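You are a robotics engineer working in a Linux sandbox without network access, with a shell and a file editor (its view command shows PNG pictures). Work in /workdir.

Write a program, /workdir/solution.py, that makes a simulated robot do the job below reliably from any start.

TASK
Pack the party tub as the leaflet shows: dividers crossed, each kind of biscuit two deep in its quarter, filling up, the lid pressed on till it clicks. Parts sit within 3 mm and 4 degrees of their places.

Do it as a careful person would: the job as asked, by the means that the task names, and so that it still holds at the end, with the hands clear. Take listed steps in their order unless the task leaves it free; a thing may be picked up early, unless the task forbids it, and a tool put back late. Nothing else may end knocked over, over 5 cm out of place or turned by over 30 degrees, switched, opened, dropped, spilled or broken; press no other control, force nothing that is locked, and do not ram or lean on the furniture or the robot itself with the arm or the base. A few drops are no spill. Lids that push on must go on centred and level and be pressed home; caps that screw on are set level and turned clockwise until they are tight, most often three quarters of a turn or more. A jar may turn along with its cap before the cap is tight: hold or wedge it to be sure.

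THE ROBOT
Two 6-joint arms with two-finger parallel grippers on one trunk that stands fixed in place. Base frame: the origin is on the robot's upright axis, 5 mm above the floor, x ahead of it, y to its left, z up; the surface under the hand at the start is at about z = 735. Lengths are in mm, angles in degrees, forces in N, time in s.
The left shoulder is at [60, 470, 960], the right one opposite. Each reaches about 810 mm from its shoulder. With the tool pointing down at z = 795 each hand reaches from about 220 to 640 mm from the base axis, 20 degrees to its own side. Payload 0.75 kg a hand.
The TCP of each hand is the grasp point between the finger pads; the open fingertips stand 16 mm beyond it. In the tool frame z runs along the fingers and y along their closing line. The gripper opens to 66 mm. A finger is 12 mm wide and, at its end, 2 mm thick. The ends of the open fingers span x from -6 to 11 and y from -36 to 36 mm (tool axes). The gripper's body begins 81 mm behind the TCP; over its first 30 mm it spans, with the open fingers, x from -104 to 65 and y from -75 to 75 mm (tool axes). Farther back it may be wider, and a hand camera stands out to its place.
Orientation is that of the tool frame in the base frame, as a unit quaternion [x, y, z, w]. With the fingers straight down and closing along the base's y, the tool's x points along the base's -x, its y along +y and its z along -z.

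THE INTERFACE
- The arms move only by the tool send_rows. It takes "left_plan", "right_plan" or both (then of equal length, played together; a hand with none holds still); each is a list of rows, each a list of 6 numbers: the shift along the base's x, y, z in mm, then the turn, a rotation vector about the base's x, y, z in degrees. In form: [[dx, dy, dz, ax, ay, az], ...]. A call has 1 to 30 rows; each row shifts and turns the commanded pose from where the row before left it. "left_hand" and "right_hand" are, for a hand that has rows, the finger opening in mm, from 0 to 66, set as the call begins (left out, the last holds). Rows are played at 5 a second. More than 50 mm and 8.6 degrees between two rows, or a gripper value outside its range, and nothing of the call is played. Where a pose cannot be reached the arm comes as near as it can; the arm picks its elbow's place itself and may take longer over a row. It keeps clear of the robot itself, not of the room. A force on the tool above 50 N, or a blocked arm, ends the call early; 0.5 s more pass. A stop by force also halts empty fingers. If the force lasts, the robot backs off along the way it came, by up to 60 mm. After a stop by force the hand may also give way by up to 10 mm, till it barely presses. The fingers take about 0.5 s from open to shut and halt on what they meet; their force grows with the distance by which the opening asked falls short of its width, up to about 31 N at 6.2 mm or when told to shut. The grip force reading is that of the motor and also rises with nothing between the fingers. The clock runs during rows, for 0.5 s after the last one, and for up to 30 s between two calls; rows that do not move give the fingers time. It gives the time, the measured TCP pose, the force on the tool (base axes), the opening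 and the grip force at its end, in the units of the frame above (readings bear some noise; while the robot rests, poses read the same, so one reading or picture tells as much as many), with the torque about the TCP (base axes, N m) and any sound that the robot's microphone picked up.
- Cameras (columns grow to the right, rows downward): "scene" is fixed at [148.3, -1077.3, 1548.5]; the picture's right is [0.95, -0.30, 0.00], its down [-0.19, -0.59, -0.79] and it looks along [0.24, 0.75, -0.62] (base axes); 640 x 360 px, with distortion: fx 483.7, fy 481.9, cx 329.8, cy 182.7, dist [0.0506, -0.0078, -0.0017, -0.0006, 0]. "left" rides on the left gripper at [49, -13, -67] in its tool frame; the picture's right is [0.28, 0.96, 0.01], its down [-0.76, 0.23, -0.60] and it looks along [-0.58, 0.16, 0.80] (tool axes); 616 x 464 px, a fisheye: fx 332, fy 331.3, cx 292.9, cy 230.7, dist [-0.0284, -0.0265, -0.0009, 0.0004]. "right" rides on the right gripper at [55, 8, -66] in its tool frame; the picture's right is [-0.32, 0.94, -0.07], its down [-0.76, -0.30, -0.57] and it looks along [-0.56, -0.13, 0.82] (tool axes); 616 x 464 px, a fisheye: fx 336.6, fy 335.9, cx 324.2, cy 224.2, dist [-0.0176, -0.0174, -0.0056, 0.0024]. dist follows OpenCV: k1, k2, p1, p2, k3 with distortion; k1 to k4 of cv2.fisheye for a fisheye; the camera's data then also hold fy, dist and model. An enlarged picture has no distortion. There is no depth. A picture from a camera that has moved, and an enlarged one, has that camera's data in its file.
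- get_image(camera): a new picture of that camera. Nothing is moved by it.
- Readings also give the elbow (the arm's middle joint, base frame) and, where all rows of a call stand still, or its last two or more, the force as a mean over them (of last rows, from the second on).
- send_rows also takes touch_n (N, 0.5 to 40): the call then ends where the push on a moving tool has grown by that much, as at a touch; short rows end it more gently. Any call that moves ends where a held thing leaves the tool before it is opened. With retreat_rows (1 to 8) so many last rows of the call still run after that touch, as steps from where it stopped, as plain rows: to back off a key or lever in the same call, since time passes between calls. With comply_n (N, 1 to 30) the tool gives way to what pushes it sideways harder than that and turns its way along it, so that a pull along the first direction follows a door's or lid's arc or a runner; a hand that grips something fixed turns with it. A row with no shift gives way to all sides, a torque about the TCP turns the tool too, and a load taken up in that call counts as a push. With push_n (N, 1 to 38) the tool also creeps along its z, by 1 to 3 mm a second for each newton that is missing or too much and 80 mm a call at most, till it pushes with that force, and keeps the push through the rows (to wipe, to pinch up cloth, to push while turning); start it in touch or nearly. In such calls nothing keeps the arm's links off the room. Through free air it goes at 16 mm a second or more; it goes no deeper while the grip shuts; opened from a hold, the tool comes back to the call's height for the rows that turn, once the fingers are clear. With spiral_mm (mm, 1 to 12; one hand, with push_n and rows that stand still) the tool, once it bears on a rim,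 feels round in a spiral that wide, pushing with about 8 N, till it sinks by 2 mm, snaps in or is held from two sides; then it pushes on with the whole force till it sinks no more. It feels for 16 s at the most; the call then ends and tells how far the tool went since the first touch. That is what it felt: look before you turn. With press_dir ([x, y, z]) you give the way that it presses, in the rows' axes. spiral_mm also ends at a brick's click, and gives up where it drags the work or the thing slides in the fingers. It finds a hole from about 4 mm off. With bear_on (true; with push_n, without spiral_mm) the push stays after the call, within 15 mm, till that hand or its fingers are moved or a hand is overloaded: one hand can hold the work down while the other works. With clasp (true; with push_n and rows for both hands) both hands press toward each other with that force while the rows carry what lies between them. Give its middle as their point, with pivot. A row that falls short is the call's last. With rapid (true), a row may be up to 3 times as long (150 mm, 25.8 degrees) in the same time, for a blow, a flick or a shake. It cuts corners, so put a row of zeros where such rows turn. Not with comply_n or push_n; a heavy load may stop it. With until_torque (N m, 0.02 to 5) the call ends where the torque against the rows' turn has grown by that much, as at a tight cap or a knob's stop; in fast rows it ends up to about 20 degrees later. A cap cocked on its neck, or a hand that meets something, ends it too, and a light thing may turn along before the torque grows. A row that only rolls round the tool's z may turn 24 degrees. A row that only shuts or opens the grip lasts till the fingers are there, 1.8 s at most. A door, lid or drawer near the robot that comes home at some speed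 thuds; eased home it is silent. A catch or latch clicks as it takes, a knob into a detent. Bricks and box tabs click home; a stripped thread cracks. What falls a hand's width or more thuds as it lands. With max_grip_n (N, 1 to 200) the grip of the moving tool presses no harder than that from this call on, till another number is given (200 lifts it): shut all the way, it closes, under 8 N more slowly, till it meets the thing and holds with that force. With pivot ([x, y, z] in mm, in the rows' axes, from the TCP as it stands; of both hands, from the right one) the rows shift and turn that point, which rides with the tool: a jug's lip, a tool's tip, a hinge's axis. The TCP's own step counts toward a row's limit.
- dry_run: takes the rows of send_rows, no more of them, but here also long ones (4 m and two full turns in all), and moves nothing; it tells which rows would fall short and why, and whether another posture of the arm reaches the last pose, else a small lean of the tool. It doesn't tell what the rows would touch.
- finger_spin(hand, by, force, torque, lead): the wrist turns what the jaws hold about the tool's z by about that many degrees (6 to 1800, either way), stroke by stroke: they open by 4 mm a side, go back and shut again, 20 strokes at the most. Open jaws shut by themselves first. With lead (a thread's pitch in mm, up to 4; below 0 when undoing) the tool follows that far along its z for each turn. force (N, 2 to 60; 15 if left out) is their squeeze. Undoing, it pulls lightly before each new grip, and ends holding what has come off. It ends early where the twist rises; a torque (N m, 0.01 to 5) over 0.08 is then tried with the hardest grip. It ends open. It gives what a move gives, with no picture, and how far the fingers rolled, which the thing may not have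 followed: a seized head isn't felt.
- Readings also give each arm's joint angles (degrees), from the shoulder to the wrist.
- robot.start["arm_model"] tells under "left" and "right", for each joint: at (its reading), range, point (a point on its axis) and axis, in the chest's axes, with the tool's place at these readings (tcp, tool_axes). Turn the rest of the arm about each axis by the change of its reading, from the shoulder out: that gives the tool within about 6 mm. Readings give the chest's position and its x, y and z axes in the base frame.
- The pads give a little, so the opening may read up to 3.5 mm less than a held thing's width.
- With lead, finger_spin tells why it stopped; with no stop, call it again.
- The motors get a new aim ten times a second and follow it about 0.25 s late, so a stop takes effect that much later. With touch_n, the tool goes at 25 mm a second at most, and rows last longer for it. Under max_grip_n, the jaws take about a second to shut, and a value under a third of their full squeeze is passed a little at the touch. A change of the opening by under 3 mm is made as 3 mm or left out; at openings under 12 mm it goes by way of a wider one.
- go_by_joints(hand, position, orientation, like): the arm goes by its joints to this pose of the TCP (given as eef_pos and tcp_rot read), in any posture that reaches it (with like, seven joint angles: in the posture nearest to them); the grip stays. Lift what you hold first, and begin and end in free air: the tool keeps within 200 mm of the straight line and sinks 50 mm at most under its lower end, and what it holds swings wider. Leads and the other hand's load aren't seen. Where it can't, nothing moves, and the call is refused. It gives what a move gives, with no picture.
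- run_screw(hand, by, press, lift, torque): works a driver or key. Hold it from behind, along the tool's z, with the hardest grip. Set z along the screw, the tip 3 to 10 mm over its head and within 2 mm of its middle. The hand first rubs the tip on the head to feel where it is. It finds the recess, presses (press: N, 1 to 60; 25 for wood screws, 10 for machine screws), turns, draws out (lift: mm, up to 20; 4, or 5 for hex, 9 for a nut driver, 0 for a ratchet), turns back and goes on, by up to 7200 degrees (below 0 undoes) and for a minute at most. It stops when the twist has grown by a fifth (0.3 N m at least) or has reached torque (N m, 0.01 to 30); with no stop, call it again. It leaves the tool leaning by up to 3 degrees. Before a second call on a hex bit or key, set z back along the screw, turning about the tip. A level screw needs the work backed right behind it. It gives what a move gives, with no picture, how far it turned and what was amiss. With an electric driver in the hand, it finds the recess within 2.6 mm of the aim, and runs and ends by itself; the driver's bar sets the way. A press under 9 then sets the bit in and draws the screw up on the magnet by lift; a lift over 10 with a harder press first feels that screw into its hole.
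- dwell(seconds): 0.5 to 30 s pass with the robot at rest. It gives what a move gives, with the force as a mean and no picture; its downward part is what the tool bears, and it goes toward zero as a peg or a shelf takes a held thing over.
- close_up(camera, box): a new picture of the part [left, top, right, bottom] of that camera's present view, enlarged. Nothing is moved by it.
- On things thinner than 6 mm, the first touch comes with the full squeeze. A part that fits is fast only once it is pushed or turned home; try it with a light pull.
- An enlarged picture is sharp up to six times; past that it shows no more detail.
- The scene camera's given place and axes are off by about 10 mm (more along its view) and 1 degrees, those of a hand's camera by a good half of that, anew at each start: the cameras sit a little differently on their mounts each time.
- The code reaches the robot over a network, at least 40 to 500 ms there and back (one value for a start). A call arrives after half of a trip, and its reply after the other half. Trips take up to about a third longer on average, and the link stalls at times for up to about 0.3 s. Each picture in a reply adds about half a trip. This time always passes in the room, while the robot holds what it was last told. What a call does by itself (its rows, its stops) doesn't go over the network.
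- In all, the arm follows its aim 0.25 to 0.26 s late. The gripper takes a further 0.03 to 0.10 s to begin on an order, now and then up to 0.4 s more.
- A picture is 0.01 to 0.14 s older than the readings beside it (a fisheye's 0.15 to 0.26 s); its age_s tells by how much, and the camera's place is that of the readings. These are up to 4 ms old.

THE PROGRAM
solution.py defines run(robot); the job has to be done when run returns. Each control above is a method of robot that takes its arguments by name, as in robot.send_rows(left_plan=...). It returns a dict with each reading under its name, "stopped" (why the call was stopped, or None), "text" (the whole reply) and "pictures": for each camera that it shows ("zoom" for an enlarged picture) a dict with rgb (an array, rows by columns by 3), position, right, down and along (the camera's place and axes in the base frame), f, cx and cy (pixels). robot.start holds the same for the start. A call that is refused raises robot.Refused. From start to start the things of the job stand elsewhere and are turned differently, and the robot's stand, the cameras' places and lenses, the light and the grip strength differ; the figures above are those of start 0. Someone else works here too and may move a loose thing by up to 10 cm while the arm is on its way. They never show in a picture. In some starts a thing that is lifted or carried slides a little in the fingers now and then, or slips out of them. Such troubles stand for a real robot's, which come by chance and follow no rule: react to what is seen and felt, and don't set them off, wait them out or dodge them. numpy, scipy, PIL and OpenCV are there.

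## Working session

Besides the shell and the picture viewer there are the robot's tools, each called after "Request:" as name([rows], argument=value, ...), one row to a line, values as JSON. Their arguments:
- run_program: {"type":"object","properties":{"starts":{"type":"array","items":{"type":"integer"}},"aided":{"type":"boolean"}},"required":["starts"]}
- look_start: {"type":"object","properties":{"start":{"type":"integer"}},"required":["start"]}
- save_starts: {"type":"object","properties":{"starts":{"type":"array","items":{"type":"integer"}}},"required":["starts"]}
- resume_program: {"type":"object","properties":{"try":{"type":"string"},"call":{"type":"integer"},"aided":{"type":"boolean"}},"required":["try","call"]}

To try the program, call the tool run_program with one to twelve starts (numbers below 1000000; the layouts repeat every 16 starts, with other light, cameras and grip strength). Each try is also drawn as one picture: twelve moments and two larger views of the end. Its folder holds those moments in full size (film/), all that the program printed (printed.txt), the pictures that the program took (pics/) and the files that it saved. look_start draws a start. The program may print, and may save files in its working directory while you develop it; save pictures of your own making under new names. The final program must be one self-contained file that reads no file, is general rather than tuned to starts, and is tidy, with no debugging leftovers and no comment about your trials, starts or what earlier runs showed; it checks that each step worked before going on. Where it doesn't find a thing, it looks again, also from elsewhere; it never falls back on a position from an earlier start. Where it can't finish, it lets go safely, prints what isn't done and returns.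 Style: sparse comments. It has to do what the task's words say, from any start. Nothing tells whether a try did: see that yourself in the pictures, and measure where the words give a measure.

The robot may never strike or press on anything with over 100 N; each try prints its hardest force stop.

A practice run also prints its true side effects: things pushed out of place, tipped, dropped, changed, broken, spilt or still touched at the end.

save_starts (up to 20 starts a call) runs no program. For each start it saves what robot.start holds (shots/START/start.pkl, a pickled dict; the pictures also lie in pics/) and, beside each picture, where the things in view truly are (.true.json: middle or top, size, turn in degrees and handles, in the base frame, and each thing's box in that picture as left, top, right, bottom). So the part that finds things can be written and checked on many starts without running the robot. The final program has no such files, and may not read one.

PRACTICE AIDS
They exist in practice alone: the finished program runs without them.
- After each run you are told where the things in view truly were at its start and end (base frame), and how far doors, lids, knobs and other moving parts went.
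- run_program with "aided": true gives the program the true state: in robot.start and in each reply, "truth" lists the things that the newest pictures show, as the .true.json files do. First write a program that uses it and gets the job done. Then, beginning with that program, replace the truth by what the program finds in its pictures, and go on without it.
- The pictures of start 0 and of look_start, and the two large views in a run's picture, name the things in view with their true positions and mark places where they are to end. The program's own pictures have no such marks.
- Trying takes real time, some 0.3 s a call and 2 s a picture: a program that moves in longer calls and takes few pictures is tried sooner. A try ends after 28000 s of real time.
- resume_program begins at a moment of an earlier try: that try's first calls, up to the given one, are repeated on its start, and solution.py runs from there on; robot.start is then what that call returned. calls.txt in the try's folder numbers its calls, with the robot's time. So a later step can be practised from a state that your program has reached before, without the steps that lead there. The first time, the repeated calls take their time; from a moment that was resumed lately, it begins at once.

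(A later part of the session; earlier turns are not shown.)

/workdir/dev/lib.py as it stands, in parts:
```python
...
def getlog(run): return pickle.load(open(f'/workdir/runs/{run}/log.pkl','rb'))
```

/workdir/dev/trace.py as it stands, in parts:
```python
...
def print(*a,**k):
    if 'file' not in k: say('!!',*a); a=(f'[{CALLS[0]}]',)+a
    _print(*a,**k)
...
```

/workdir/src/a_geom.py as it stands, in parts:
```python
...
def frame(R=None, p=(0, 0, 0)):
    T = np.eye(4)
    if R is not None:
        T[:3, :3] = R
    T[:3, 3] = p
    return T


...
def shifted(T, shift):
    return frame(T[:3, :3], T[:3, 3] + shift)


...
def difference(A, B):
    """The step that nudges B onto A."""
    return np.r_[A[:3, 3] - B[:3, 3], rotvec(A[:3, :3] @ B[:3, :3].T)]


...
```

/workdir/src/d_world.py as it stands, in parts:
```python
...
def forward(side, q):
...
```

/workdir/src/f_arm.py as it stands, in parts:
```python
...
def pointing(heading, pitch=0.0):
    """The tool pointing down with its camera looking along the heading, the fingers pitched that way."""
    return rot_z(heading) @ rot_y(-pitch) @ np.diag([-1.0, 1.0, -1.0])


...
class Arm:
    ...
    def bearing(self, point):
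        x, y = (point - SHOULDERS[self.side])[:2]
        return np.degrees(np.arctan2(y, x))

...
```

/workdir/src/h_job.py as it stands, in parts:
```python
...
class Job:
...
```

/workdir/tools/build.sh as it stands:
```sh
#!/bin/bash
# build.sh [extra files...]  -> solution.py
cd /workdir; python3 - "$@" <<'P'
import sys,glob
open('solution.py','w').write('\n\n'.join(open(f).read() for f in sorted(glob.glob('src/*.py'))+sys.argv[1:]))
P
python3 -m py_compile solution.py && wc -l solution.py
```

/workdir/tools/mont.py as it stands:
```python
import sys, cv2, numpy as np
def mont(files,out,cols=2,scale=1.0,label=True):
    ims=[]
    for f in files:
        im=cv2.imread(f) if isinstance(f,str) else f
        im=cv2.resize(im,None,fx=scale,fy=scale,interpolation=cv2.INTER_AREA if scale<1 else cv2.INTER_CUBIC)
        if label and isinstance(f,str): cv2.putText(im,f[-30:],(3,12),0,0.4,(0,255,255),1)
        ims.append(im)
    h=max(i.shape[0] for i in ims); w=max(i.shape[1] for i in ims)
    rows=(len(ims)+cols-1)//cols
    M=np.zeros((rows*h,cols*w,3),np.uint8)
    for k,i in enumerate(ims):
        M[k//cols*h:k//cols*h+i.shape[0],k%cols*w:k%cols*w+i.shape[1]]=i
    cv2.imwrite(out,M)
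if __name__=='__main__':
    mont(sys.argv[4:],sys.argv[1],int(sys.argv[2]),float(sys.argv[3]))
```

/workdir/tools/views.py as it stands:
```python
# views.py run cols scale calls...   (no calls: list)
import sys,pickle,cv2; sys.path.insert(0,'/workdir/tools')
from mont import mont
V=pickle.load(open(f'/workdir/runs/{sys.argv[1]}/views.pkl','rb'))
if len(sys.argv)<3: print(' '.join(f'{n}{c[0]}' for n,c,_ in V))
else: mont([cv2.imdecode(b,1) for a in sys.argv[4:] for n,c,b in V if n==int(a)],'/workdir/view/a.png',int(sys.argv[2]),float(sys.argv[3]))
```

```bash
cd /workdir && cat src/h_job.py
```

```text
# ---------------------------------------------------------------- the job

CLEAR_HEIGHT = 92.0
SOFT_GRIP, FULL_GRIP = 5, 200
BISCUIT_GRASP = 4.5


def cheapest(options, what):
    """The plan of the cheapest (cost, arm, poses, plan) whose poses the arm reaches."""
    for _, arm, poses, plan in sorted(options, key=lambda option: option[0]):
        if all(arm.reaches(T) for T in poses):
            return plan
    raise Failed(f"{what} is out of reach")


class Job:
    def __init__(self, robot):
        self.world = World(robot.start)
        self.arms = {side: Arm(robot, self.world, side) for side in SHOULDERS}
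        self.left, self.right = self.arms["left"], self.arms["right"]
        self.eyes = Eyes(robot, self.world, self.arms)
        self.order = None
        self.tray_spots = []

    # ------------------------------------------------------------ getting about

    def place(self, name, offset=(0, 0, 0)):
        return apply(self.world.pose(name), np.array(offset) * self.world.scale)

    def on_table(self, x, y, height=0.0):
        return np.array([x, y, self.world.pose("table")[2, 3] + height])

    def raised(self, T):
        return shifted(T, UP * max(self.on_table(0, 0, CLEAR_HEIGHT)[2] - apply(T, FINGERTIP)[2], 0))

    def rise(self, arm):
        T = self.raised(arm.pose)
        if T[2, 3] > arm.pose[2, 3] + 8:
            arm.go(shifted(arm.pose, 4 * UP), shifted(arm.pose, 8 * UP), T, step=12)

    def park(self, arm):
        T = frame(pointing(0), SHOULDERS[arm.side] + [260, 0, 20])
        if norm(difference(T, arm.pose)[:3]) > 40:
            self.rise(arm)
            arm.go(shifted(arm.pose, UP * max(T[2, 3] - 60 - arm.pose[2, 3], 0) / 2), T)

    def travel(self, arm, T, **options):
        """Goes to a pose over the top of everything, with the other arm out of the way."""
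        other = self.left if arm is self.right else self.right
        if np.sign(SHOULDERS[arm.side][1]) * (T[1, 3] - other.pose[1, 3]) < 380:
            self.park(other)
        if norm(T[:2, 3] - arm.pose[:2, 3]) < 15 and norm(difference(T, arm.pose)[3:]) < 8:
            arm.go(T, step=12, **options)
        else:
            self.rise(arm)
            arm.go(self.raised(T), T, **options)

    def aim(self, arm, target, distance, heading=None, pitch=0, **options):
        """Brings a point into the part of the hand camera's view that the fingers leave free."""
        eye = self.world.pose(arm.side + " camera", arm.side)[:3, 3]
        spot = eye + distance * unit(np.array([-0.27, -eye[1] / 170, 1.0]))
        bearing = arm.bearing(target)
        for lean in range(pitch, 50, 5):
            for turn in ([bearing] if heading is None else [heading] + [bearing] * (lean >= pitch + 15)):
                R = pointing(turn, lean)
                T = frame(R, target - R @ spot)
                if arm.reaches(T):
                    return self.travel(arm, T, **options)
        raise Failed(f"the {arm.side} camera cannot be aimed at {np.round(target[:2])}")

    def nearest_arm(self, point):
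        return min(self.arms.values(), key=lambda arm: norm(point - SHOULDERS[arm.side]))

    def locate(self, arm, name):
        """Finds the tub or the lid again, from ever farther off."""
        for distance, x, y in ((230, 0, 0), (320, 0, 0), (320, 0, -110), (320, 0, 110), (320, 100, 0), (320, -70, 0)):
            self.aim(arm, self.place(name) + [x, y, 20], distance)
            if self.eyes.find(self.eyes.look(arm.side), name):
                return
        raise Failed(f"the {name} is no longer to be seen")

    # ------------------------------------------------------------ looking the table over

    def tour(self):
        """Pictures of the whole table, the likeliest parts first."""
        for x in (380, 500, 270):
            for arm, ys in ((self.right, (-90, -250, -410, -570)), (self.left, (300, 150, 0))):
                for y in ys:
                    self.aim(arm, self.on_table(x, y), 330, 0, -10, opening=66)
                    yield self.eyes.look(arm.side), y == 0

    def survey(self):
        eyes, tubs = self.eyes, []
        for side, arm in self.arms.items():
            if not eyes.calibrate(side, eyes.lenses[side]):
                self.aim(arm, self.on_table(380, SHOULDERS[side][1] / 4), 300, 0, opening=66)
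                if not eyes.calibrate(side, eyes.take(side)):
                    raise Failed(f"the {side} camera does not show the fingers")
        for view, round_done in self.tour():
            below = self.world.pose(view.camera)[:3, 3]
            if "lid" not in eyes.things:
                any(score > 0.6 and eyes.adopt(view, "lid", LID, T, 0.75, 40)
                    for score, T in eyes.candidates(view, LID, below, 350, 2))
            elif norm((self.place("lid") - below)[:2]) < 300:
                eyes.find(view, "lid")
            eyes.notice_biscuits(view)
            tubs += eyes.candidates(view, TUB, below, 350, 6)
            if round_done and "lid" in eyes.things and self.pick_out_tub(tubs):
                self.tray_spots = [self.place(name) for name in eyes.loose]
                return
        raise Failed("the tub and its lid were not found")

    def pick_out_tub(self, candidates):
        tried = []
        for _, T in sorted(candidates, key=lambda candidate: -candidate[0]):
            centre = T[:3, 3]
            if (len(tried) == 4 or norm(centre - self.place("lid")) < 130
                    or any(norm(centre - other) < 60 for other in tried)
                    or any(norm(centre - self.place(name)) < 85 for name in self.eyes.loose)):
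                continue
            tried.append(centre)
            arm = self.nearest_arm(centre)
            self.aim(arm, centre + 20 * UP, 230)
            view = self.eyes.look(arm.side)
            for _, near in self.eyes.candidates(view, TUB, centre, 110, 3):
                if self.eyes.adopt(view, "tub", TUB, frame(rot_z(wrap(yaw_of(near), 90)), near[:3, 3]), 0.7, 32):
                    return True
        return False

    def read_leaflet(self):
        for across, pitch, distance in ((-40, 40, 400), (100, 40, 400), (-160, 35, 360), (220, 35, 360)):
            target = self.place("tub", (370, across, 110))
            arm = self.nearest_arm(self.place("tub", (0, across, 0)))
            self.aim(arm, target, distance, yaw_of(self.world.pose("tub")), pitch, opening=66)
            self.order = self.eyes.read_leaflet(arm.side)
            if self.order:
                return
        raise Failed("the leaflet could not be read")

    # ------------------------------------------------------------ taking and letting go

    def close_on(self, arm, name, force, least, most, play):
        opening = arm.grip(0, force)
        if not least < opening < most:
            arm.grip(max(opening, most) + 6)
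            raise Failed(f"the fingers missed the {name}")
        arm.held = name
        self.world.link(name, arm.side, self.world.pose(name, arm.side), play)

    def let_go(self, arm, wider):
        arm.held = None
        arm.grip(arm.opening + wider)
        self.rise(arm)

    def hover(self, arm, target, **options):
        """Holds a thing at a pose over the tub until a picture of both confirms it."""
        self.world.fade("tub", 1.0, spread(0.7, 0, 0, 0.3))
        for _ in range(5):
            self.travel(arm, target(), within=1.6, **options)
            view = self.eyes.look(arm.side)
            self.eyes.track(view, arm.held, 0.5, 6)
            if not self.eyes.track(view, "tub", 0.6, 10):
                self.locate(arm, "tub")
            elif arm.miss(target(), **options) < 3.5:
                return
        raise Failed(f"the {arm.held} could not be lined up with the tub")

    # ------------------------------------------------------------ dividers

    def find_divider(self, name):
        eyes, arm = self.eyes, self.right
        guesses = [self.place(name)] if name in eyes.things else []
        away = unit((self.place("lid") - self.place("tub")) * [1, 1, 0])
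        guesses += [self.place("lid") + 150 * rot_z(turn) @ away for turn in (0, 50, -50, 110, -110)]
        for guess in guesses:
            guess = np.maximum(guess, [230, -np.inf, 0])
            self.aim(arm, guess, 280, 0, opening=66)
            lines = eyes.divider_lines(eyes.look(arm.side), guess, 150)
            for T in lines:
                centre = T[:3, 3]
                heading = wrap(yaw_of(T), 180)
                across = rot_z(heading)[:, 1]
                across = across * np.sign(across @ (centre - self.place("lid")))
                for side in (1, -1):
                    self.aim(arm, centre + 75 * side * across + 17 * UP, 210, heading)
                    view = eyes.mask(eyes.take(arm.side, centre + ring(115, 17, 12)))
                    if name in eyes.identify_dividers(view, centre, [name]):
                        return
        raise Failed(f"the {name} was not found")

    def divider_seat(self, name, flip, height=0.0):
        turn = 90 * (SLOTS[name] > 0) + flip
        return self.world.pose("tub") @ frame(rot_z(turn), (TUB_FLOOR * self.world.scale + height) * UP)

    def take_divider(self, name):
        world, arm = self.world, self.right
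        self.find_divider(name)
        options = []
        for turn, along, pitch, flip in itertools.product((0, 180), (22, -22), range(0, 31, 5), (0, 180)):
            tips = rot_z(turn) @ [along, 0, DIVIDER_HEIGHT * world.scale - 13]
            hold = tips_at(pointing(turn, pitch), tips)
            poses = [world.pose(name) @ hold, self.divider_seat(name, flip) @ hold]
            twist = sum(abs(world.joints_for(arm.side, T)[5]) for T in poses)
            options.append((pitch + 12 * (along < 0) + twist / 30, arm, poses, (hold, flip)))
        hold, self.flip = cheapest(options, f"the {name}")

        def grasp(height):
            return shifted(world.pose(name) @ hold, height * UP)

        self.travel(arm, grasp(30), within=2, opening=20)
        if not self.eyes.track(self.eyes.look(arm.side), name, 0.45, 8):
            raise Failed(f"the {name} has moved")
        arm.go(grasp(20), within=1.5)
        arm.go(grasp(0), within=1.2, step=5)
        self.eyes.track(self.eyes.look(arm.side), name, 0.45, 6)
        if arm.miss(grasp(0)) > 1.2:
            arm.go(grasp(0), within=1.2)
        self.close_on(arm, name, FULL_GRIP, 0.8, 6, [0.7, 1, 0.7, 1.5, 0.7, 0.7])
        self.eyes.track(self.eyes.look(arm.side), name, 0.5, 5)
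        self.eyes.things[name] = divider(SLOTS[name], "warm")
        arm.go(shifted(arm.pose, 25 * UP), step=5)
        return arm

    def fit_divider(self, name):
        world = self.world
        arm = self.holder() or self.take_divider(name)

        def seat(height):
            return self.divider_seat(name, self.flip, height) @ inverse(world.pose(name, arm.side))

        self.hover(arm, lambda: seat(57), lever=76)
        arm.go(seat(49), within=1.2, lever=76, upright=0.3, step=4)
        arm.go(seat(38), within=1.4, lever=76, upright=0.3, step=3)
        for height in (24, 10, 0.5):
            arm.go(seat(height), step=3)
            if arm.pose[2, 3] - seat(height)[2, 3] > 4.5:
                raise Failed(f"the {name} stuck on its way down")
        self.let_go(arm, 10)
        world.link(name, "tub", inverse(world.pose("tub")) @ self.divider_seat(name, self.flip), spread(1, 2, 1.5, 0.7))
        world.fade("tub", 1.0, spread(1.5, 0, 0, 0.7))
        self.aim(arm, self.place("tub", (0, 0, 30)), 190, yaw_of(world.pose("tub")) + 45, 10, opening=66)
        view = self.eyes.look(arm.side)
        self.eyes.track(view, "tub")
        self.eyes.track(view, name)

    def holder(self):
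        return next((arm for arm in self.arms.values() if arm.held), None)

    # ------------------------------------------------------------ biscuits

    def biscuit_seat(self, quarter, layer):
        return self.place("tub", [*QUARTERS[quarter], TUB_FLOOR + layer * BISCUIT_HEIGHT])

    def quarter_plans(self, arms, quarter, layer):
        """Ways to hold a biscuit over its quarter, with the fingers square to the dividers."""
        seat, yaw = self.biscuit_seat(quarter, layer), yaw_of(self.world.pose("tub"))
        return [(pitch + abs(wrap(yaw + turn - arm.bearing(seat))) / 45, arm,
                 [tips_at(pointing(yaw + turn, pitch), seat + 8 * UP)], (arm, turn, pitch))
                for arm in arms for turn in (-90, 0, 90) for pitch in (0, 3, 6, 9, 12, 16, 20)]

    def least_pitch(self, arm, point):
        return next((pitch for pitch in range(0, 36, 2)
                     if arm.reaches(tips_at(pointing(arm.bearing(point), pitch), point))), np.inf)

    def choose_biscuit(self, kind, arm):
        def known():
            return [name for name in self.eyes.loose if self.eyes.loose[name] == kind]

        if not known():
            for view, _ in self.tour():
                self.eyes.notice_biscuits(view)
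                if known():
                    break
            else:
                raise Failed(f"no {kind} biscuit was found")
        return min(known(), key=lambda name: norm(self.place(name) - SHOULDERS[arm.side]))

    def take_biscuit(self, arm, name, pitch):
        world, eyes = self.world, self.eyes
        width = 2 * BISCUIT_RADIUS * world.scale
        self.aim(arm, self.place(name, (0, 0, 8)), 180, opening=66)
        view = eyes.look(arm.side)
        if name not in eyes.notice_biscuits(view):
            eyes.loose.pop(name, None)
            raise Failed(f"the {name} has moved")
        centre = self.place(name) + BISCUIT_GRASP * UP
        pads = around([[x, width / 2 + y, 0] for x in (-8, -4, 0, 4, 8) for y in (4, 6, 8, 10, 13)], 2)
        options = []
        for turn in range(-90, 91, 15):
            heading = arm.bearing(centre) + turn
            clutter = np.nan_to_num(eyes.clutter(view, centre + pads @ rot_z(heading).T), nan=0.3).mean()
            for lean in range(0, 36, 2):
                R = pointing(heading, lean)
                options.append((60 * clutter + abs(lean - pitch) + abs(turn) / 45, arm, [tips_at(R, centre)], R))
        R = cheapest(options, f"the {name}")

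        def grasp(height):
            return tips_at(R, self.place(name) + (BISCUIT_GRASP + height) * UP)

        self.travel(arm, grasp(24), within=2, opening=width + 11)
        if not eyes.track(eyes.look(arm.side), name):
            raise Failed(f"the {name} has moved")
        arm.go(grasp(12), within=1.5, step=6)
        arm.go(grasp(0), within=1.3, upright=1, step=4)
        self.close_on(arm, name, SOFT_GRIP, width - 7, width + 5, spread(1.5, 1, 2, 1))
        del eyes.loose[name]
        self.rise(arm)

    def pass_over(self, name, giver, taker):
        """Sets a biscuit down where the other arm reaches it."""
        eyes, origin = self.eyes, self.place(name)
        middle = self.on_table(340, 10)
        self.aim(giver, middle, 320, -45, opening=66)
        view = eyes.look(giver.side)
        eyes.notice_biscuits(view)
        tray = cv2.convexHull(np.float32(self.tray_spots + [origin])[:, :2].copy())
        patch = np.concatenate([ring(radius, 3, 2 * radius) for radius in range(4, 37, 3)])
        others = [self.place(other) for other in eyes.loose if other != name]
        options = []
        for x, y in itertools.product(range(220, 480, 10), range(-100, 130, 10)):
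            on_tray = cv2.pointPolygonTest(tray, (x, y), True) > -20
            spot = self.on_table(x, y, TRAY_FLOOR * on_tray)
            if eyes.in_tub(spot, 50) or any(norm(spot - other) < 58 for other in others):
                continue
            clutter = np.nan_to_num(eyes.clutter(view, spot + patch), nan=0.5).mean()
            if clutter < 0.12:
                there, back = self.least_pitch(giver, spot), self.least_pitch(taker, spot + [0, 0, 30])
                if back <= 10 and there <= 30:
                    lean = max(there, self.least_pitch(giver, origin) - 6)
                    poses = [tips_at(pointing(giver.bearing(spot), min(lean, 30)), spot)]
                    cost = 100 * clutter + there / 3 + back + 10 * (not on_tray)
                    options.append((cost + norm(spot - SHOULDERS[taker.side]) / 15, giver, poses, (spot, lean)))
        spot, lean = cheapest(options, "a free place between the arms")
        if name not in eyes.loose:
            raise Failed(f"the {name} has moved")
        kind = eyes.loose[name]
        self.take_biscuit(giver, name, lean)
        R = pointing(giver.bearing(spot), lean)

        def rest(height):
            return frame(R, spot + height * UP - R @ self.world.pose(name, giver.side)[:3, 3])

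        self.travel(giver, rest(25), within=2.5)
        eyes.track(eyes.look(giver.side), name, 0.5, 10)
        giver.go(rest(8), within=2, upright=1, step=8)
        giver.go(rest(1), step=3)
        self.let_go(giver, 10)
        self.world.link(name, "table", frame(p=spot - self.on_table(0, 0)), spread(3, 1.5, 0.4, 1))
        eyes.loose[name] = kind

    def fetch_biscuit(self, quarter, layer):
        arm, _, pitch = cheapest(self.quarter_plans(self.arms.values(), quarter, layer), "the tub")
        name = self.choose_biscuit(self.order[quarter], arm)
        if self.least_pitch(arm, self.place(name)) > pitch + 8:
            other = self.left if arm is self.right else self.right
            direct = [plan for cost, _, poses, plan in self.quarter_plans([other], quarter, layer)
                      if cost < pitch + 5 and other.reaches(poses[0])]
            if direct and self.least_pitch(other, self.place(name)) <= 8:
                arm, pitch = other, 0
            else:
                self.pass_over(name, other, arm)
        self.take_biscuit(arm, name, pitch)
        return arm

    def pack_biscuit(self, quarter, layer):
        world = self.world
        arm = self.holder() or self.fetch_biscuit(quarter, layer)
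        name = arm.held

        def seat(height):
            _, turn, pitch = cheapest(self.quarter_plans([arm], quarter, layer), "the tub")
            R = pointing(yaw_of(world.pose("tub")) + turn, pitch)
            return frame(R, self.biscuit_seat(quarter, layer) + height * UP - R @ world.pose(name, arm.side)[:3, 3])

        self.hover(arm, lambda: seat(58 - 12 * layer))
        low = seat(1.0)
        # the tapered fingers wedge between the wall and the divider if their tips go lower than this
        lowest = self.place("tub")[2] + 11.5 + 0.3 * (180 - tilt_of(low))
        low = shifted(low, UP * max(lowest - apply(low, FINGERTIP)[2], 0))
        arm.go(shifted(low, 9 * UP), within=1.2, upright=0.7, step=10)
        arm.go(low, step=3)
        self.let_go(arm, 5 + 2 * layer)
        world.link(name, "tub", frame(p=np.r_[QUARTERS[quarter], TUB_FLOOR + layer * BISCUIT_HEIGHT] * world.scale),
                   spread(3, 1, 2, 1))
        world.fade("tub", 1.0, spread(1, 0, 0, 0.5))
        self.aim(arm, self.place("tub", (*QUARTERS[quarter] / 2, 20)), 180, pitch=-10, opening=66)
        view = self.eyes.look(arm.side)
        self.eyes.track(view, "tub")
        self.eyes.track(view, name)

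    # ------------------------------------------------------------ the lid

    def lid_seat(self, turn, height=0.0):
        return self.world.pose("tub") @ frame(rot_z(turn), (LID_SEAT * self.world.scale + height) * UP)

    def take_lid(self):
        world, arm = self.world, self.right
        self.locate(arm, "lid")
        options = []
        for heading, pitch, turn in itertools.product(range(0, 360, 15), range(0, 31, 5), range(0, 360, 90)):
            hold = tips_at(pointing(heading, pitch), (16 * world.scale + pitch / 10) * UP)
            poses = [world.pose("lid") @ hold, self.lid_seat(turn) @ hold]
            twist = sum(abs(world.joints_for(arm.side, T)[5]) for T in poses)
            options.append((pitch + twist / 45 + abs(wrap(heading, 90)) / 10, arm, poses, (hold, turn)))
        hold, self.flip = cheapest(options, "the lid")

        def grasp(height):
            return shifted(world.pose("lid") @ hold, height * UP)

        self.travel(arm, grasp(40), within=2, opening=46)
        if not self.eyes.track(self.eyes.look(arm.side), "lid"):
            raise Failed("the lid has moved")
        arm.go(grasp(22), within=2)
        arm.go(grasp(0), within=1.3, step=6)
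        self.close_on(arm, "lid", FULL_GRIP, 17, 33, spread(1.5, 1, 1.5, 2))
        arm.go(shifted(arm.pose, 80 * UP), step=10)
        return arm

    def set_lid(self):
        world = self.world
        arm = self.holder() or self.take_lid()

        def seat(height):
            return self.lid_seat(self.flip, height) @ inverse(world.pose("lid", arm.side))

        self.hover(arm, lambda: seat(60), lever=80)
        self.hover(arm, lambda: seat(20), lever=80)
        arm.sounds.clear()
        arm.go(seat(11), within=1.1, lever=80, upright=0.3, step=3)
        arm.go(seat(2.5), step=2)
        self.let_go(arm, 18)
        world.link("lid", "tub", inverse(world.pose("tub")) @ self.lid_seat(self.flip, 1), spread(1, 2, 1, 1))

    def press_lid(self):
        arm = self.right
        knob = self.place("lid", (0, 0, KNOB_TOP))
        R = pointing(arm.bearing(knob), self.least_pitch(arm, knob))
        arm.go(shifted(arm.pose, 15 * UP))
        arm.go(tips_at(R, knob + 25 * UP), opening=0)
        arm.go(tips_at(R, knob + 10 * UP), within=1.5)
        arm.go(tips_at(R, knob), step=2)
        for force in (8, 14, 20, 25, 30, 34, 38, 41):
            arm.press(force)
            if any("snap" in sound or "click" in sound for sound in arm.sounds):
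                break
        arm.press(0)
        arm.go(shifted(arm.pose, 10 * UP), shifted(arm.pose, 80 * UP), step=10)
        arm.grip(66)
        self.eyes.track(self.eyes.look(arm.side), "lid")

    # ------------------------------------------------------------ the whole

    def steps(self):
        yield "look the table over", self.survey, ()
        yield "read the leaflet", self.read_leaflet, ()
        for name in SLOTS:
            yield f"fit the {name}", self.fit_divider, (name,)
        for layer, quarter in itertools.product(range(2), range(4)):
            yield f"pack quarter {quarter + 1}, layer {layer + 1}", self.pack_biscuit, (quarter, layer)
        yield "set the lid on", self.set_lid, ()
        yield "press the lid home", self.press_lid, ()

    def recover(self):
        for arm in self.arms.values():
            if arm.held and arm.grip(0) < 0.8:
                arm.held = None
            self.rise(arm)


def run(robot):
    job = Job(robot)
    steps = list(job.steps())
    for index, (label, step, arguments) in enumerate(steps):
        for _ in range(4):
            try:
                step(*arguments)
                break
            except (Failed, robot.Refused) as problem:
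                print(f"{label}: {problem}")
                job.recover()
        else:
            print("Not done:", "; ".join(label for label, _, _ in steps[index:]))
            break
    for arm in job.arms.values():
        job.park(arm)
```

```bash
cd /workdir && ls runs | tail -8; ls runs/014_start0; awk -F'[][]' '$2>=108 && $2<=124' runs/014_start0/trace.txt | cut -c1-170 | grep -v "trial n" ; echo ....; awk -F'[][]' '$2>=178 && $2<=216' runs/014_start0/trace.txt | cut -c1-170| grep -v "trial n"
```

```text
011_start12
012_start12
013_start4
013_start7
014_start0
014_start1
014_start2
014_start3
calls.txt
film
film.png
log.pkl
pics
printed.txt
solution.py
trace.txt
views.pkl
[109]    grip (43.5,) {} -> 43.5 0.1
[112]    fit right tub n42/45 share 0.93 surprise 1.0
[112]       accept tub: change in right frame [ 0.4  0.7  0.5  0.0  0.0 -0.3] k 0.961
[112]    fit right butter biscuit 3 n41/42 share 0.98 surprise 1.6
[112]       accept butter biscuit 3: change in right frame [-1.1 -0.6 -1.8 -0.2  0.0 -0.0] k 0.961
[112] == pack_biscuit 1 0
[112] == pass_over strawberry biscuit 4 left right
[115]    fit left  butter biscuit 5 n41/42 share 0.98 surprise 0.3
[115]       accept butter biscuit 5: change in left frame [-0.5 -0.2 -0.1  0.0 -0.1 -0.2] k 0.961
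[115]    fit left  pandan biscuit 1 n42/42 share 1.00 surprise 0.4
[115]       accept pandan biscuit 1: change in left frame [-0.1 -0.4 -0.3 -0.0 -0.0  1.4] k 0.961
[115]    fit left  chocolate biscuit 2 n37/42 share 0.88 surprise 0.6
[115]       accept chocolate biscuit 2: change in left frame [-0.0  0.0 -0.3 -0.0 -0.1 -0.8] k 0.961
[115]    fit left  strawberry biscuit 6 n42/42 share 1.00 surprise 0.6
[115]       accept strawberry biscuit 6: change in left frame [ 0.1  0.3  0.2  0.1 -0.0 -0.8] k 0.961
[115]    fit left  strawberry biscuit 4 n42/42 share 1.00 surprise 0.8
[115]       accept strawberry biscuit 4: change in left frame [-0.3 -0.0  0.2  0.0  0.0 -0.7] k 0.961
[115]    fit left  chocolate biscuit 8 n34/42 share 0.81 surprise 0.1
[115]       accept chocolate biscuit 8: change in left frame [-0.0  0.0  0.0 -0.0 -0.0  0.1] k 0.961
[115]    notice_biscuits -> ['butter biscuit 5', 'pandan biscuit 1', 'chocolate biscuit 2', 'strawberry biscuit 6', 'strawberry biscuit 4', 'chocolate biscuit 8']
[115] == take_biscuit left strawberry biscuit 4 0
[117]    fit left  pandan biscuit 1 n42/42 share 1.00 surprise 0.8
[117]       accept pandan biscuit 1: change in left frame [ 1.5 -0.4 -1.0  0.0 -0.1 -1.9] k 0.961
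[117]    fit left  butter biscuit 5 n42/42 share 1.00 surprise 0.9
[117]       accept butter biscuit 5: change in left frame [ 0.2 -0.8  0.0 -0.0 -0.0  1.0] k 0.961
[117]    fit left  chocolate biscuit 8 n42/42 share 1.00 surprise 0.9
[117]       accept chocolate biscuit 8: change in left frame [-0.3 -0.2 -0.5  0.1  0.1 -0.5] k 0.961
[117]    fit left  strawberry biscuit 6 n42/42 share 1.00 surprise 0.4
[117]       accept strawberry biscuit 6: change in left frame [-0.0 -0.0 -0.1  0.0  0.0 -2.4] k 0.961
[117]    fit left  strawberry biscuit 4 n42/42 share 1.00 surprise 0.7
[117]       accept strawberry biscuit 4: change in left frame [ 0.0  0.2  0.2 -0.0 -0.0  0.4] k 0.961
[117]    fit left  chocolate biscuit 2 n42/42 share 1.00 surprise 0.8
[117]       accept chocolate biscuit 2: change in left frame [ 0.1 -0.1 -0.1 -0.1 -0.2 -0.4] k 0.962
[117]    notice_biscuits -> ['pandan biscuit 1', 'butter biscuit 5', 'chocolate biscuit 8', 'strawberry biscuit 6', 'strawberry biscuit 4', 'chocolate biscuit 2']
[118]    go left calls 1 err [ 0.0  0.3 -0.1 -0.1 -0.1 -0.4] F [0.93, -2.47, 4.81]
[119]    fit left  strawberry biscuit 4 n0/42 share 0.00 surprise 0.0
[119] !! pack quarter 2, layer 1: the strawberry biscuit 4 has moved
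[119] == recover
[120] == pack_biscuit 1 0
[120] == pass_over strawberry biscuit 4 left right
[122]    fit left  butter biscuit 5 n42/42 share 1.00 surprise 0.5
[122]       accept butter biscuit 5: change in left frame [-0.8  0.5 -0.1 -0.0 -0.1 -0.1] k 0.962
[122]    fit left  pandan biscuit 1 n41/42 share 0.98 surprise 0.4
[122]       accept pandan biscuit 1: change in left frame [ 0.1 -0.2  0.1  0.0  0.0 -1.6] k 0.962
[122]       accept strawberry biscuit 9: change in left frame [-0.0  0.0 -0.0  0.0 -0.0  1.6] k 0.962
[122]    fit left  strawberry biscuit 6 n42/42 share 1.00 surprise 0.2
[122]       accept strawberry biscuit 6: change in left frame [ 0.0  0.1  0.1  0.1 -0.0 -0.2] k 0.962
[122]    fit left  chocolate biscuit 2 n37/42 share 0.88 surprise 0.4
[122]       accept chocolate biscuit 2: change in left frame [-0.0  0.0 -0.1 -0.0 -0.0 -0.3] k 0.962
[122]    fit left  chocolate biscuit 8 n34/42 share 0.81 surprise 0.2
[122]       accept chocolate biscuit 8: change in left frame [-0.0 -0.0  0.0 -0.0 -0.0  0.1] k 0.962
[122]    notice_biscuits -> ['butter biscuit 5', 'pandan biscuit 1', 'strawberry biscuit 9', 'strawberry biscuit 6', 'chocolate biscuit 2', 'chocolate biscuit 8']
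[122] !! pack quarter 2, layer 1: the strawberry biscuit 4 has moved
[122] == recover
[122] == pack_biscuit 1 0
[122] == take_biscuit right strawberry biscuit 9 0
....
[183]    go right calls 6 err [  3.3 -20.8  57.5  -1.5   1.3  -0.9] F None
[189]    go right calls 6 err [  3.6 -27.2  78.9  -0.5   1.4  -1.0] F None
[190]    grip (0, 5) {} -> 0.0 9.3
[191]    grip (np.float64(50.23685980773099),) {} -> 50.5 0.1
[191] !! pack quarter 3, layer 1: the fingers missed the chocolate biscuit 2
[191] == recover
[191] == pack_biscuit 2 0
[191] == take_biscuit right chocolate biscuit 2 0
[193]    fit right pandan biscuit 1 n32/42 share 0.76 surprise 1.2
[193]       accept pandan biscuit 1: change in right frame [-0.5 -0.9 -1.2  0.1 -0.1  0.8] k 0.961
[193]    fit right chocolate biscuit 2 n42/42 share 1.00 surprise 1.2
[193]       accept chocolate biscuit 2: change in right frame [ 0.8 -0.1 -0.8  0.0  0.1 -0.1] k 0.961
[193]    fit right pandan biscuit 7 n38/42 share 0.90 surprise 0.5
[193]       accept pandan biscuit 7: change in right frame [-0.1 -0.1  0.3 -0.0  0.1  0.4] k 0.961
[193]    fit right chocolate biscuit 8 n37/42 share 0.88 surprise 0.2
[193]       accept chocolate biscuit 8: change in right frame [-0.0  0.0  0.0  0.0  0.0  0.5] k 0.961
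[193]    fit right butter biscuit 5 n39/42 share 0.93 surprise 0.6
[193]       accept butter biscuit 5: change in right frame [ 0.1 -0.0 -0.2  0.0 -0.2 -0.1] k 0.961
[193]    fit right strawberry biscuit 6 n39/42 share 0.93 surprise 0.6
[193]       accept strawberry biscuit 6: change in right frame [ 0.0 -0.0  0.1  0.0 -0.1 -0.1] k 0.961
[193]    notice_biscuits -> ['pandan biscuit 1', 'chocolate biscuit 2', 'pandan biscuit 7', 'chocolate biscuit 8', 'butter biscuit 5', 'strawberry biscuit 6']
[199]    go right calls 6 err [ -1.0 -17.0  63.9   0.2   0.5  -0.4] F None
[200]    fit right chocolate biscuit 2 n42/42 share 1.00 surprise 0.8
[200]       accept chocolate biscuit 2: change in right frame [-0.1 -0.0 -0.8  0.0  0.0  0.0] k 0.961
[206]    go right calls 6 err [ -7.8 -32.8  77.0   0.6   0.8  -0.5] F None
[212]    go right calls 6 err [-18.4 -56.0  89.2   0.3   1.2  -0.8] F None
[213]    grip (0, 5) {} -> 0.0 6.4
[214]    grip (np.float64(50.20337372506786),) {} -> 50.0 0.0
[214] !! pack quarter 3, layer 1: the fingers missed the chocolate biscuit 2
[214] == recover
[214] == pack_biscuit 2 0
[214] == take_biscuit right chocolate biscuit 2 0
[216]    fit right pandan biscuit 1 n33/42 share 0.79 surprise 0.9
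[216]       accept pandan biscuit 1: change in right frame [-0.5 -0.7 -0.9  0.1 -0.1  0.6] k 0.961
[216]    fit right chocolate biscuit 2 n42/42 share 1.00 surprise 1.0
[216]       accept chocolate biscuit 2: change in right frame [ 0.8  0.2 -0.6  0.0  0.0 -0.0] k 0.961
[216]    fit right chocolate biscuit 8 n35/42 share 0.83 surprise 0.7
[216]       accept chocolate biscuit 8: change in right frame [-0.1 -0.1  0.4  0.1  0.1  0.4] k 0.961
[216]    fit right pandan biscuit 7 n40/42 share 0.95 surprise 0.4
[216]       accept pandan biscuit 7: change in right frame [-0.0  0.0  0.2  0.0  0.0  0.5] k 0.961
[216]    fit right strawberry biscuit 6 n38/42 share 0.90 surprise 0.4
[216]       accept strawberry biscuit 6: change in right frame [ 0.0 -0.0  0.0  0.0 -0.1 -0.0] k 0.961
[216]    notice_biscuits -> ['pandan biscuit 1', 'chocolate biscuit 2', 'chocolate biscuit 8', 'pandan biscuit 7', 'strawberry biscuit 6']
```

```bash
cd /workdir && cat > /tmp/a.py <<'E'
import sys; sys.path.insert(0,'/workdir/dev')
from lib import *
L=getlog('014_start0')
for n in (172,173,174,178,194,195):
    name,k,r=L[n]
    print(n,name,{a:b for a,b in k.items() if 'plan' not in a}); print(r.get('text','')[:1500]); print()
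E
python3 /tmp/a.py; python3 tools/views.py 014_start0 3 0.6 117 119 122
```

```text
172 send_rows {}
time_s: 284.7
left_eef_pos: [308.9, 479.7, 1009.0]
left_tcp_rot: [0.021, 0.999, 0.029, -0.013]
left_force: [-7.4, -1.7, -4.1]
left_moment: [0.13, -0.24, -0.02]
left_opening: 48.2
left_grip_force: 0.0
left_joint angles: [0.5, -18.9, 0.0, 119.5, -3.4, 81.0, -1.4]
left_elbow: [19.1, 470.0, 1263.1]
right_eef_pos: [215.1, -66.0, 837.0]
right_tcp_rot: [-0.52, 0.854, 0.031, 0.007]
right_force: [1.7, 2.5, 4.6]
right_moment: [-0.34, 0.06, 0.06]
right_opening: 50.7
right_grip_force: 0.1
right_joint angles: [67.9, 24.3, 0.0, 100.8, 3.0, 52.2, 3.4]
right_elbow: [127.0, -305.2, 1209.0]
right hand out of reach, approached as far as the arm can: row 2 (row 2: the arm would meet the robot's body; short by 18.0 mm and 0.0 degrees)
right joints allow a turn about the tool's z of: [170.0, -180.0]
chest position: [0.0, -0.1, 959.9]
chest axes: [[1.0, 0.0, 0.0], [0.0, 1.0, 0.0], [0.0, 0.0, 1.0]]

173 send_rows {}
time_s: 285.7
left_eef_pos: [308.9, 479.7, 1009.0]
left_tcp_rot: [0.021, 0.999, 0.029, -0.013]
left_force: [-7.5, -1.7, -4.1]
left_moment: [0.07, -0.21, -0.03]
left_opening: 48.2
left_grip_force: 0.1
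left_joint angles: [0.5, -18.9, 0.0, 119.5, -3.4, 81.0, -1.4]
left_elbow: [19.1, 470.0, 1263.1]
right_eef_pos: [214.1, -67.8, 833.2]
right_tcp_rot: [-0.519, 0.854, 0.031, 0.006]
right_force: [0.8, 2.5, 5.0]
right_moment: [-0.36, 0.07, 0.07]
right_opening: 50.7
right_grip_force: 0.0
right_joint angles: [67.9, 24.4, 0.0, 101.5, 3.1, 51.5, 3.4]
right_elbow: [127.2, -305.1, 1207.9]
right hand out of reach, approached as far as the arm can: row 2 (row 2: the arm would meet the robot's body; short by 15.0 mm and 0.0 degrees)
right joints allow a turn about the tool's z of: [170.0, 0.0]
chest position: [0.0, -0.1, 959.9]
chest axes: [[1.0, 0.0, 0.0], [0.0, 1.0, 0.0], [0.0, 0.0, 1.0]]

174 send_rows {}
time_s: 286.8
left_eef_pos: [308.9, 479.7, 1009.0]
left_tcp_rot: [0.021, 0.999, 0.029, -0.013]
left_force: [-7.1, -0.6, -3.5]
left_moment: [0.07, -0.2, -0.03]
left_opening: 48.2
left_grip_force: 0.1
left_joint angles: [0.5, -18.9, 0.0, 119.5, -3.4, 81.0, -1.4]
left_elbow: [19.1, 470.0, 1263.1]
right_eef_pos: [212.9, -68.8, 832.4]
right_tcp_rot: [-0.52, 0.854, 0.029, 0.005]
right_force: [1.9, 3.9, 3.4]
right_moment: [-0.35, 0.05, 0.09]
right_opening: 50.7
right_grip_force: 0.0
right_joint angles: [68.0, 24.4, 0.0, 101.6, 3.1, 51.5, 3.4]
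right_elbow: [127.2, -305.1, 1207.9]
right hand out of reach, approached as far as the arm can: row 2 (row 2: the arm would meet the robot's body; short by 18.0 mm and 0.0 degrees)
right joints allow a turn about the tool's z of: [170.0, 0.0]
chest position: [0.0, -0.1, 959.9]
chest axes: [[1.0, 0.0, 0.0], [0.0, 1.0, 0.0], [0.0, 0.0, 1.0]]

178 send_rows {}
time_s: 291.2
left_eef_pos: [308.9, 479.7, 1009.0]
left_tcp_rot: [0.021, 0.999, 0.029, -0.013]
left_force: [-7.5, -1.6, -3.6]
left_moment: [0.05, -0.17, 0.03]
left_opening: 48.2
left_grip_force: 0.2
left_joint angles: [0.5, -18.9, 0.0, 119.5, -3.4, 81.0, -1.4]
left_elbow: [19.1, 470.0, 1263.1]
right_eef_pos: [214.5, -70.8, 832.4]
right_tcp_rot: [-0.518, 0.855, 0.031, 0.007]
right_force: [1.3, 2.7, 5.2]
right_moment: [-0.31, 0.07, 0.04]
right_opening: 50.7
right_grip_force: 0.0
right_joint angles: [67.7, 24.2, 0.0, 102.2, 3.1, 51.0, 3.3]
right_elbow: [127.0, -306.1, 1208.8]
right hand out of reach, approached as far as the arm can: row 8 (row 8: the arm would meet the robot's body; short by 6.0 mm and 0.0 degrees)
right joints allow a turn about the tool's z of: [120.0, 0.0]
chest position: [0.0, -0.1, 959.9]
chest axes: [[1.0, 0.0, 0.0], [0.0, 1.0, 0.0], [0.0, 0.0, 1.0]]

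194 send_rows {'right_hand': 50.20337372506786}
time_s: 315.6
left_eef_pos: [309.0, 479.7, 1009.1]
left_tcp_rot: [0.021, 0.999, 0.029, -0.013]
left_force: [-6.9, -1.8, -4.0]
left_moment: [0.09, -0.24, -0.01]
left_opening: 48.2
left_grip_force: 0.0
left_joint angles: [0.5, -18.9, 0.0, 119.5, -3.4, 81.0, -1.4]
left_elbow: [19.1, 470.0, 1263.1]
right_eef_pos: [206.4, -80.5, 850.0]
right_tcp_rot: [-0.52, 0.853, 0.03, 0.003]
right_force: [0.4, 1.7, 5.6]
right_moment: [-0.33, 0.14, -0.01]
right_opening: 49.6
right_grip_force: 0.0
right_joint angles: [68.2, 20.6, 0.0, 104.0, 3.1, 53.2, 3.6]
right_elbow: [119.9, -320.1, 1219.9]
right hand out of reach, approached as far as the arm can: row 4 (row 4: the arm would meet the robot's body; short by 8.0 mm and 0.0 degrees)
right joints allow a turn about the tool's z of: [170.0, -180.0]
chest position: [0.0, -0.1, 959.9]
chest axes: [[1.0, 0.0, 0.0], [0.0, 1.0, 0.0], [0.0, 0.0, 1.0]]

195 send_rows {}
time_s: 316.9
left_eef_pos: [309.0, 479.7, 1009.1]
left_tcp_rot: [0.021, 0.999, 0.029, -0.013]
left_force: [-6.9, 1.0, -3.8]
left_moment: [0.1, -0.23, 0.01]
left_opening: 48.2
left_grip_force: 0.0
left_joint angles: [0.5, -18.9, 0.0, 119.5, -3.4, 81.0, -1.4]
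left_elbow: [19.1, 470.0, 1263.1]
right_eef_pos: [205.6, -78.5, 845.2]
right_tcp_rot: [-0.523, 0.852, 0.031, 0.005]
right_force: [-3.2, -10.3, 2.3]
right_moment: [-0.33, 0.1, 0.09]
right_opening: 49.6
right_grip_force: 0.1
right_joint angles: [68.4, 21.2, 0.0, 104.1, 3.1, 52.2, 3.5]
right_elbow: [120.0, -317.1, 1217.9]
right hand out of reach, approached as far as the arm can: row 3 (row 3: the arm would meet the robot's body; short by 18.0 mm and 0.0 degrees)
right joints allow a turn about the tool's z of: [120.0, 0.0]
chest position: [0.0, -0.1, 959.9]
chest axes: [[1.0, 0.0, 0.0], [0.0, 1.0, 0.0], [0.0, 0.0, 1.0]]
```

View /workdir/view/a.png

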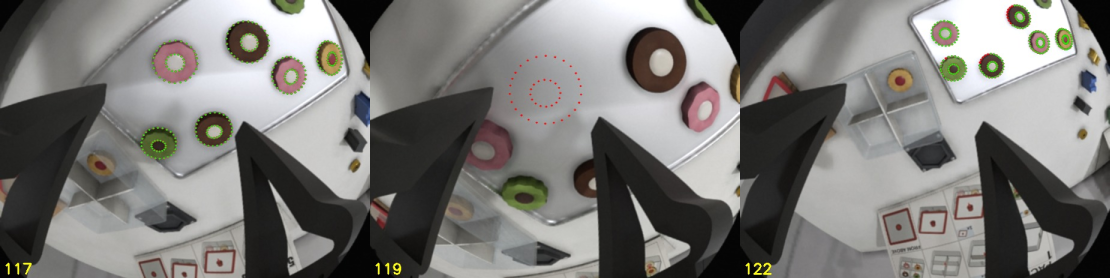

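```bash
cd /workdir && cat > dev/d1.py <<'E'
import pickle
def run(robot):
    job=Job(robot); out=[]
    first=True
    for arm in (job.right,job.left):
        s=1 if arm is job.right else -1
        A=forward(arm.side,arm.command)
        def ok(T):
            nonlocal first
            M=shifted(T,np.array([100,0,100.]))
            r=robot.dry_run(**{arm.side+'_plan':[difference(M,A).tolist(),difference(T,M).tolist()]})
            bad='body' in r['text'] or 'short' in r['text']
            if first or (bad and len(out)==0): print({k:v for k,v in r.items()}); first=False; out.append(1) if bad else 0
            return not bad
        for y in ((-140,-70,0,60) if s>0 else (0,)):
            for z in (755,850):
                line=[]
                for turn,pitch in ((0,0),(-90,0),(90,0),(-60,0),(0,15),(-60,-15),(90,15)):
                    lo,hi=120,300
                    for _ in range(5):
                        x=(lo+hi)/2; p=np.array([x,y*s,z])
                        if ok(frame(pointing(arm.bearing(p)+turn*s,pitch),p)): hi=x
                        else: lo=x
                    line.append(round(hi))
                print(arm.side,y,z,line)
E
tools/build.sh dev/d1.py
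```

```text
1536 solution.py
```

Request:
run_program(starts=[0], aided=true)

```text
start 0: the program ran to its end; ended at 36 s after 350 calls; force stops 0; side effects: none; picture: runs/015_start0/film.png
truly, at the start (base frame, mm): party tub middle [383.0, -60.0, 757.0], turned -98.0 degrees; tub divider middle [326.0, -404.0, 759.0], turned -174.0 degrees; tub divider middle [347.0, -438.0, 759.0], turned -175.0 degrees; pandan biscuit middle [371.0, 67.0, 744.0], turned 18.0 degrees; pandan biscuit middle [302.0, 269.0, 744.0], turned -10.0 degrees; chocolate biscuit middle [391.0, 127.0, 744.0], turned 37.0 degrees; chocolate biscuit middle [326.0, 204.0, 744.0], turned -118.0 degrees; strawberry biscuit middle [306.0, 137.0, 744.0], turned 66.0 degrees; strawberry biscuit middle [378.0, 229.0, 744.0], turned 40.0 degrees; butter biscuit middle [385.0, 293.0, 744.0], turned 77.0 degrees; butter biscuit middle [313.0, 83.0, 744.0], turned -99.0 degrees; tub lid middle [305.0, -270.0, 758.0], turned -165.0 degrees; biscuit tray middle [346.0, 184.0, 739.0], turned -87.0 degrees; lower bearing block middle [356.0, 378.0, 743.0], turned -107.0 degrees; middle bearing block middle [486.0, 348.0, 754.0], turned -96.0 degrees; lower bearing block middle [441.0, 391.0, 743.0], turned -52.0 degrees
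truly, at the end (base frame, mm): party tub middle [383.0, -60.0, 757.0], turned -98.0 degrees; tub divider middle [326.0, -404.0, 759.0], turned -174.0 degrees; tub divider middle [347.0, -438.0, 759.0], turned -175.0 degrees; pandan biscuit middle [371.0, 67.0, 744.0], turned 18.0 degrees; pandan biscuit middle [302.0, 269.0, 744.0], turned -10.0 degrees; chocolate biscuit middle [391.0, 127.0, 744.0], turned 37.0 degrees; chocolate biscuit middle [326.0, 204.0, 744.0], turned -118.0 degrees; strawberry biscuit middle [306.0, 137.0, 744.0], turned 66.0 degrees; strawberry biscuit middle [378.0, 229.0, 744.0], turned 40.0 degrees; butter biscuit middle [385.0, 293.0, 744.0], turned 77.0 degrees; butter biscuit middle [313.0, 83.0, 744.0], turned -99.0 degrees; tub lid middle [305.0, -270.0, 758.0], turned -165.0 degrees; biscuit tray middle [346.0, 184.0, 739.0], turned -87.0 degrees; lower bearing block middle [356.0, 378.0, 743.0], turned -107.0 degrees; middle bearing block middle [486.0, 348.0, 754.0], turned -96.0 degrees; lower bearing block middle [441.0, 391.0, 743.0], turned -52.0 degrees
8.0, 759.0], 'size': [145.0, 3.0, 32.0], 'yaw': -175.0, 'tilt': 180, 'foot_top_z': [742.0, 775.0]}, {'name': 'pandan biscuit', 'centre': [371.0, 67.0, 744.0], 'size': [40.0, 40.0, 11.0], 'yaw': 18.0, 'tilt': 0, 'foot_top_z': [738.0, 750.0]}, {'name': 'pandan biscuit', 'centre': [302.0, 269.0, 744.0], 'size': [40.0, 40.0, 11.0], 'yaw': -10.0, 'tilt': 0, 'foot_top_z': [738.0, 750.0]}, {'name': 'chocolate biscuit', 'centre': [391.0, 127.0, 744.0], 'size': [40.0, 40.0, 11.0], 'yaw': 37.0, 'tilt': 0, 'foot_top_z': [738.0, 750.0]}, {'name': 'chocolate biscuit', 'centre': [326.0, 204.0, 744.0], 'size': [40.0, 40.0, 11.0], 'yaw': -118.0, 'tilt': 0, 'foot_top_z': [738.0, 750.0]}, {'name':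 'strawberry biscuit', 'centre': [306.0, 137.0, 744.0], 'size': [40.0, 40.0, 11.0], 'yaw': 66.0, 'tilt': 0, 'foot_top_z': [738.0, 750.0]}, {'name': 'strawberry biscuit', 'centre': [378.0, 229.0, 744.0], 'size': [40.0, 40.0, 11.0], 'yaw': 40.0, 'tilt': 0, 'foot_top_z': [738.0, 750.0]}, {'name': 'butter biscuit', 'centre': [385.0, 293.0, 744.0], 'size': [40.0, 40.0, 11.0], 'yaw': 77.0, 'tilt': 0, 'foot_top_z': [738.0, 750.0]}, {'name': 'butter biscuit', 'centre': [313.0, 83.0, 744.0], 'size': [40.0, 40.0, 11.0], 'yaw': -99.0, 'tilt': 0, 'foot_top_z': [738.0, 750.0]}, {'name': 'tub lid', 'centre': [305.0, -270.0, 758.0], 'size': [154.0, 154.0, 31.0], 'yaw': -165.0, 'tilt': 0, 'foot_top_z': [742.0, 773.0]}, {'name': 'biscuit tray', 'centre': [346.0, 184.0, 739.0], 'size': [284.0, 173.0, 9.0], 'yaw': -87.0, 'tilt': 0, 'foot_top_z': [735.0, 744.0]}, {'name': 'lower bearing block', 'centre': [356.0, 378.0, 743.0], 'size': [21.0, 35.0, 17.0], 'yaw': -107.0, 'tilt': 0, 'foot_top_z': [735.0, 751.0]}, {'name': 'middle bearing block', 'centre': [486.0, 348.0, 754.0], 'size': [21.0, 35.0, 38.0], 'yaw': -96.0, 'tilt': 0, 'foot_top_z': [735.0, 773.0]}, {'name': 'lower bearing block', 'centre': [441.0, 391.0, 743.0], 'size': [21.0, 35.0, 17.0], 'yaw': -52.0, 'tilt': 0, 'foot_top_z': [735.0, 751.0]}], 'pictures': {}}
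right -140 755 [249, 232, 232, 244, 261, 216, 216]
right -140 850 [216, 204, 193, 193, 216, 199, 199]
right -70 755 [255, 232, 227, 244, 261, 216, 216]
right -70 850 [216, 199, 193, 199, 216, 199, 199]
right 0 755 [255, 232, 227, 244, 261, 216, 210]
right 0 850 [216, 199, 188, 199, 216, 199, 193]
right 60 755 [300, 300, 300, 300, 261, 300, 204]
right 60 850 [300, 300, 300, 300, 216, 300, 300]
left 0 755 [255, 232, 227, 244, 261, 244, 210]
left 0 850 [300, 300, 300, 300, 216, 300, 278]
```

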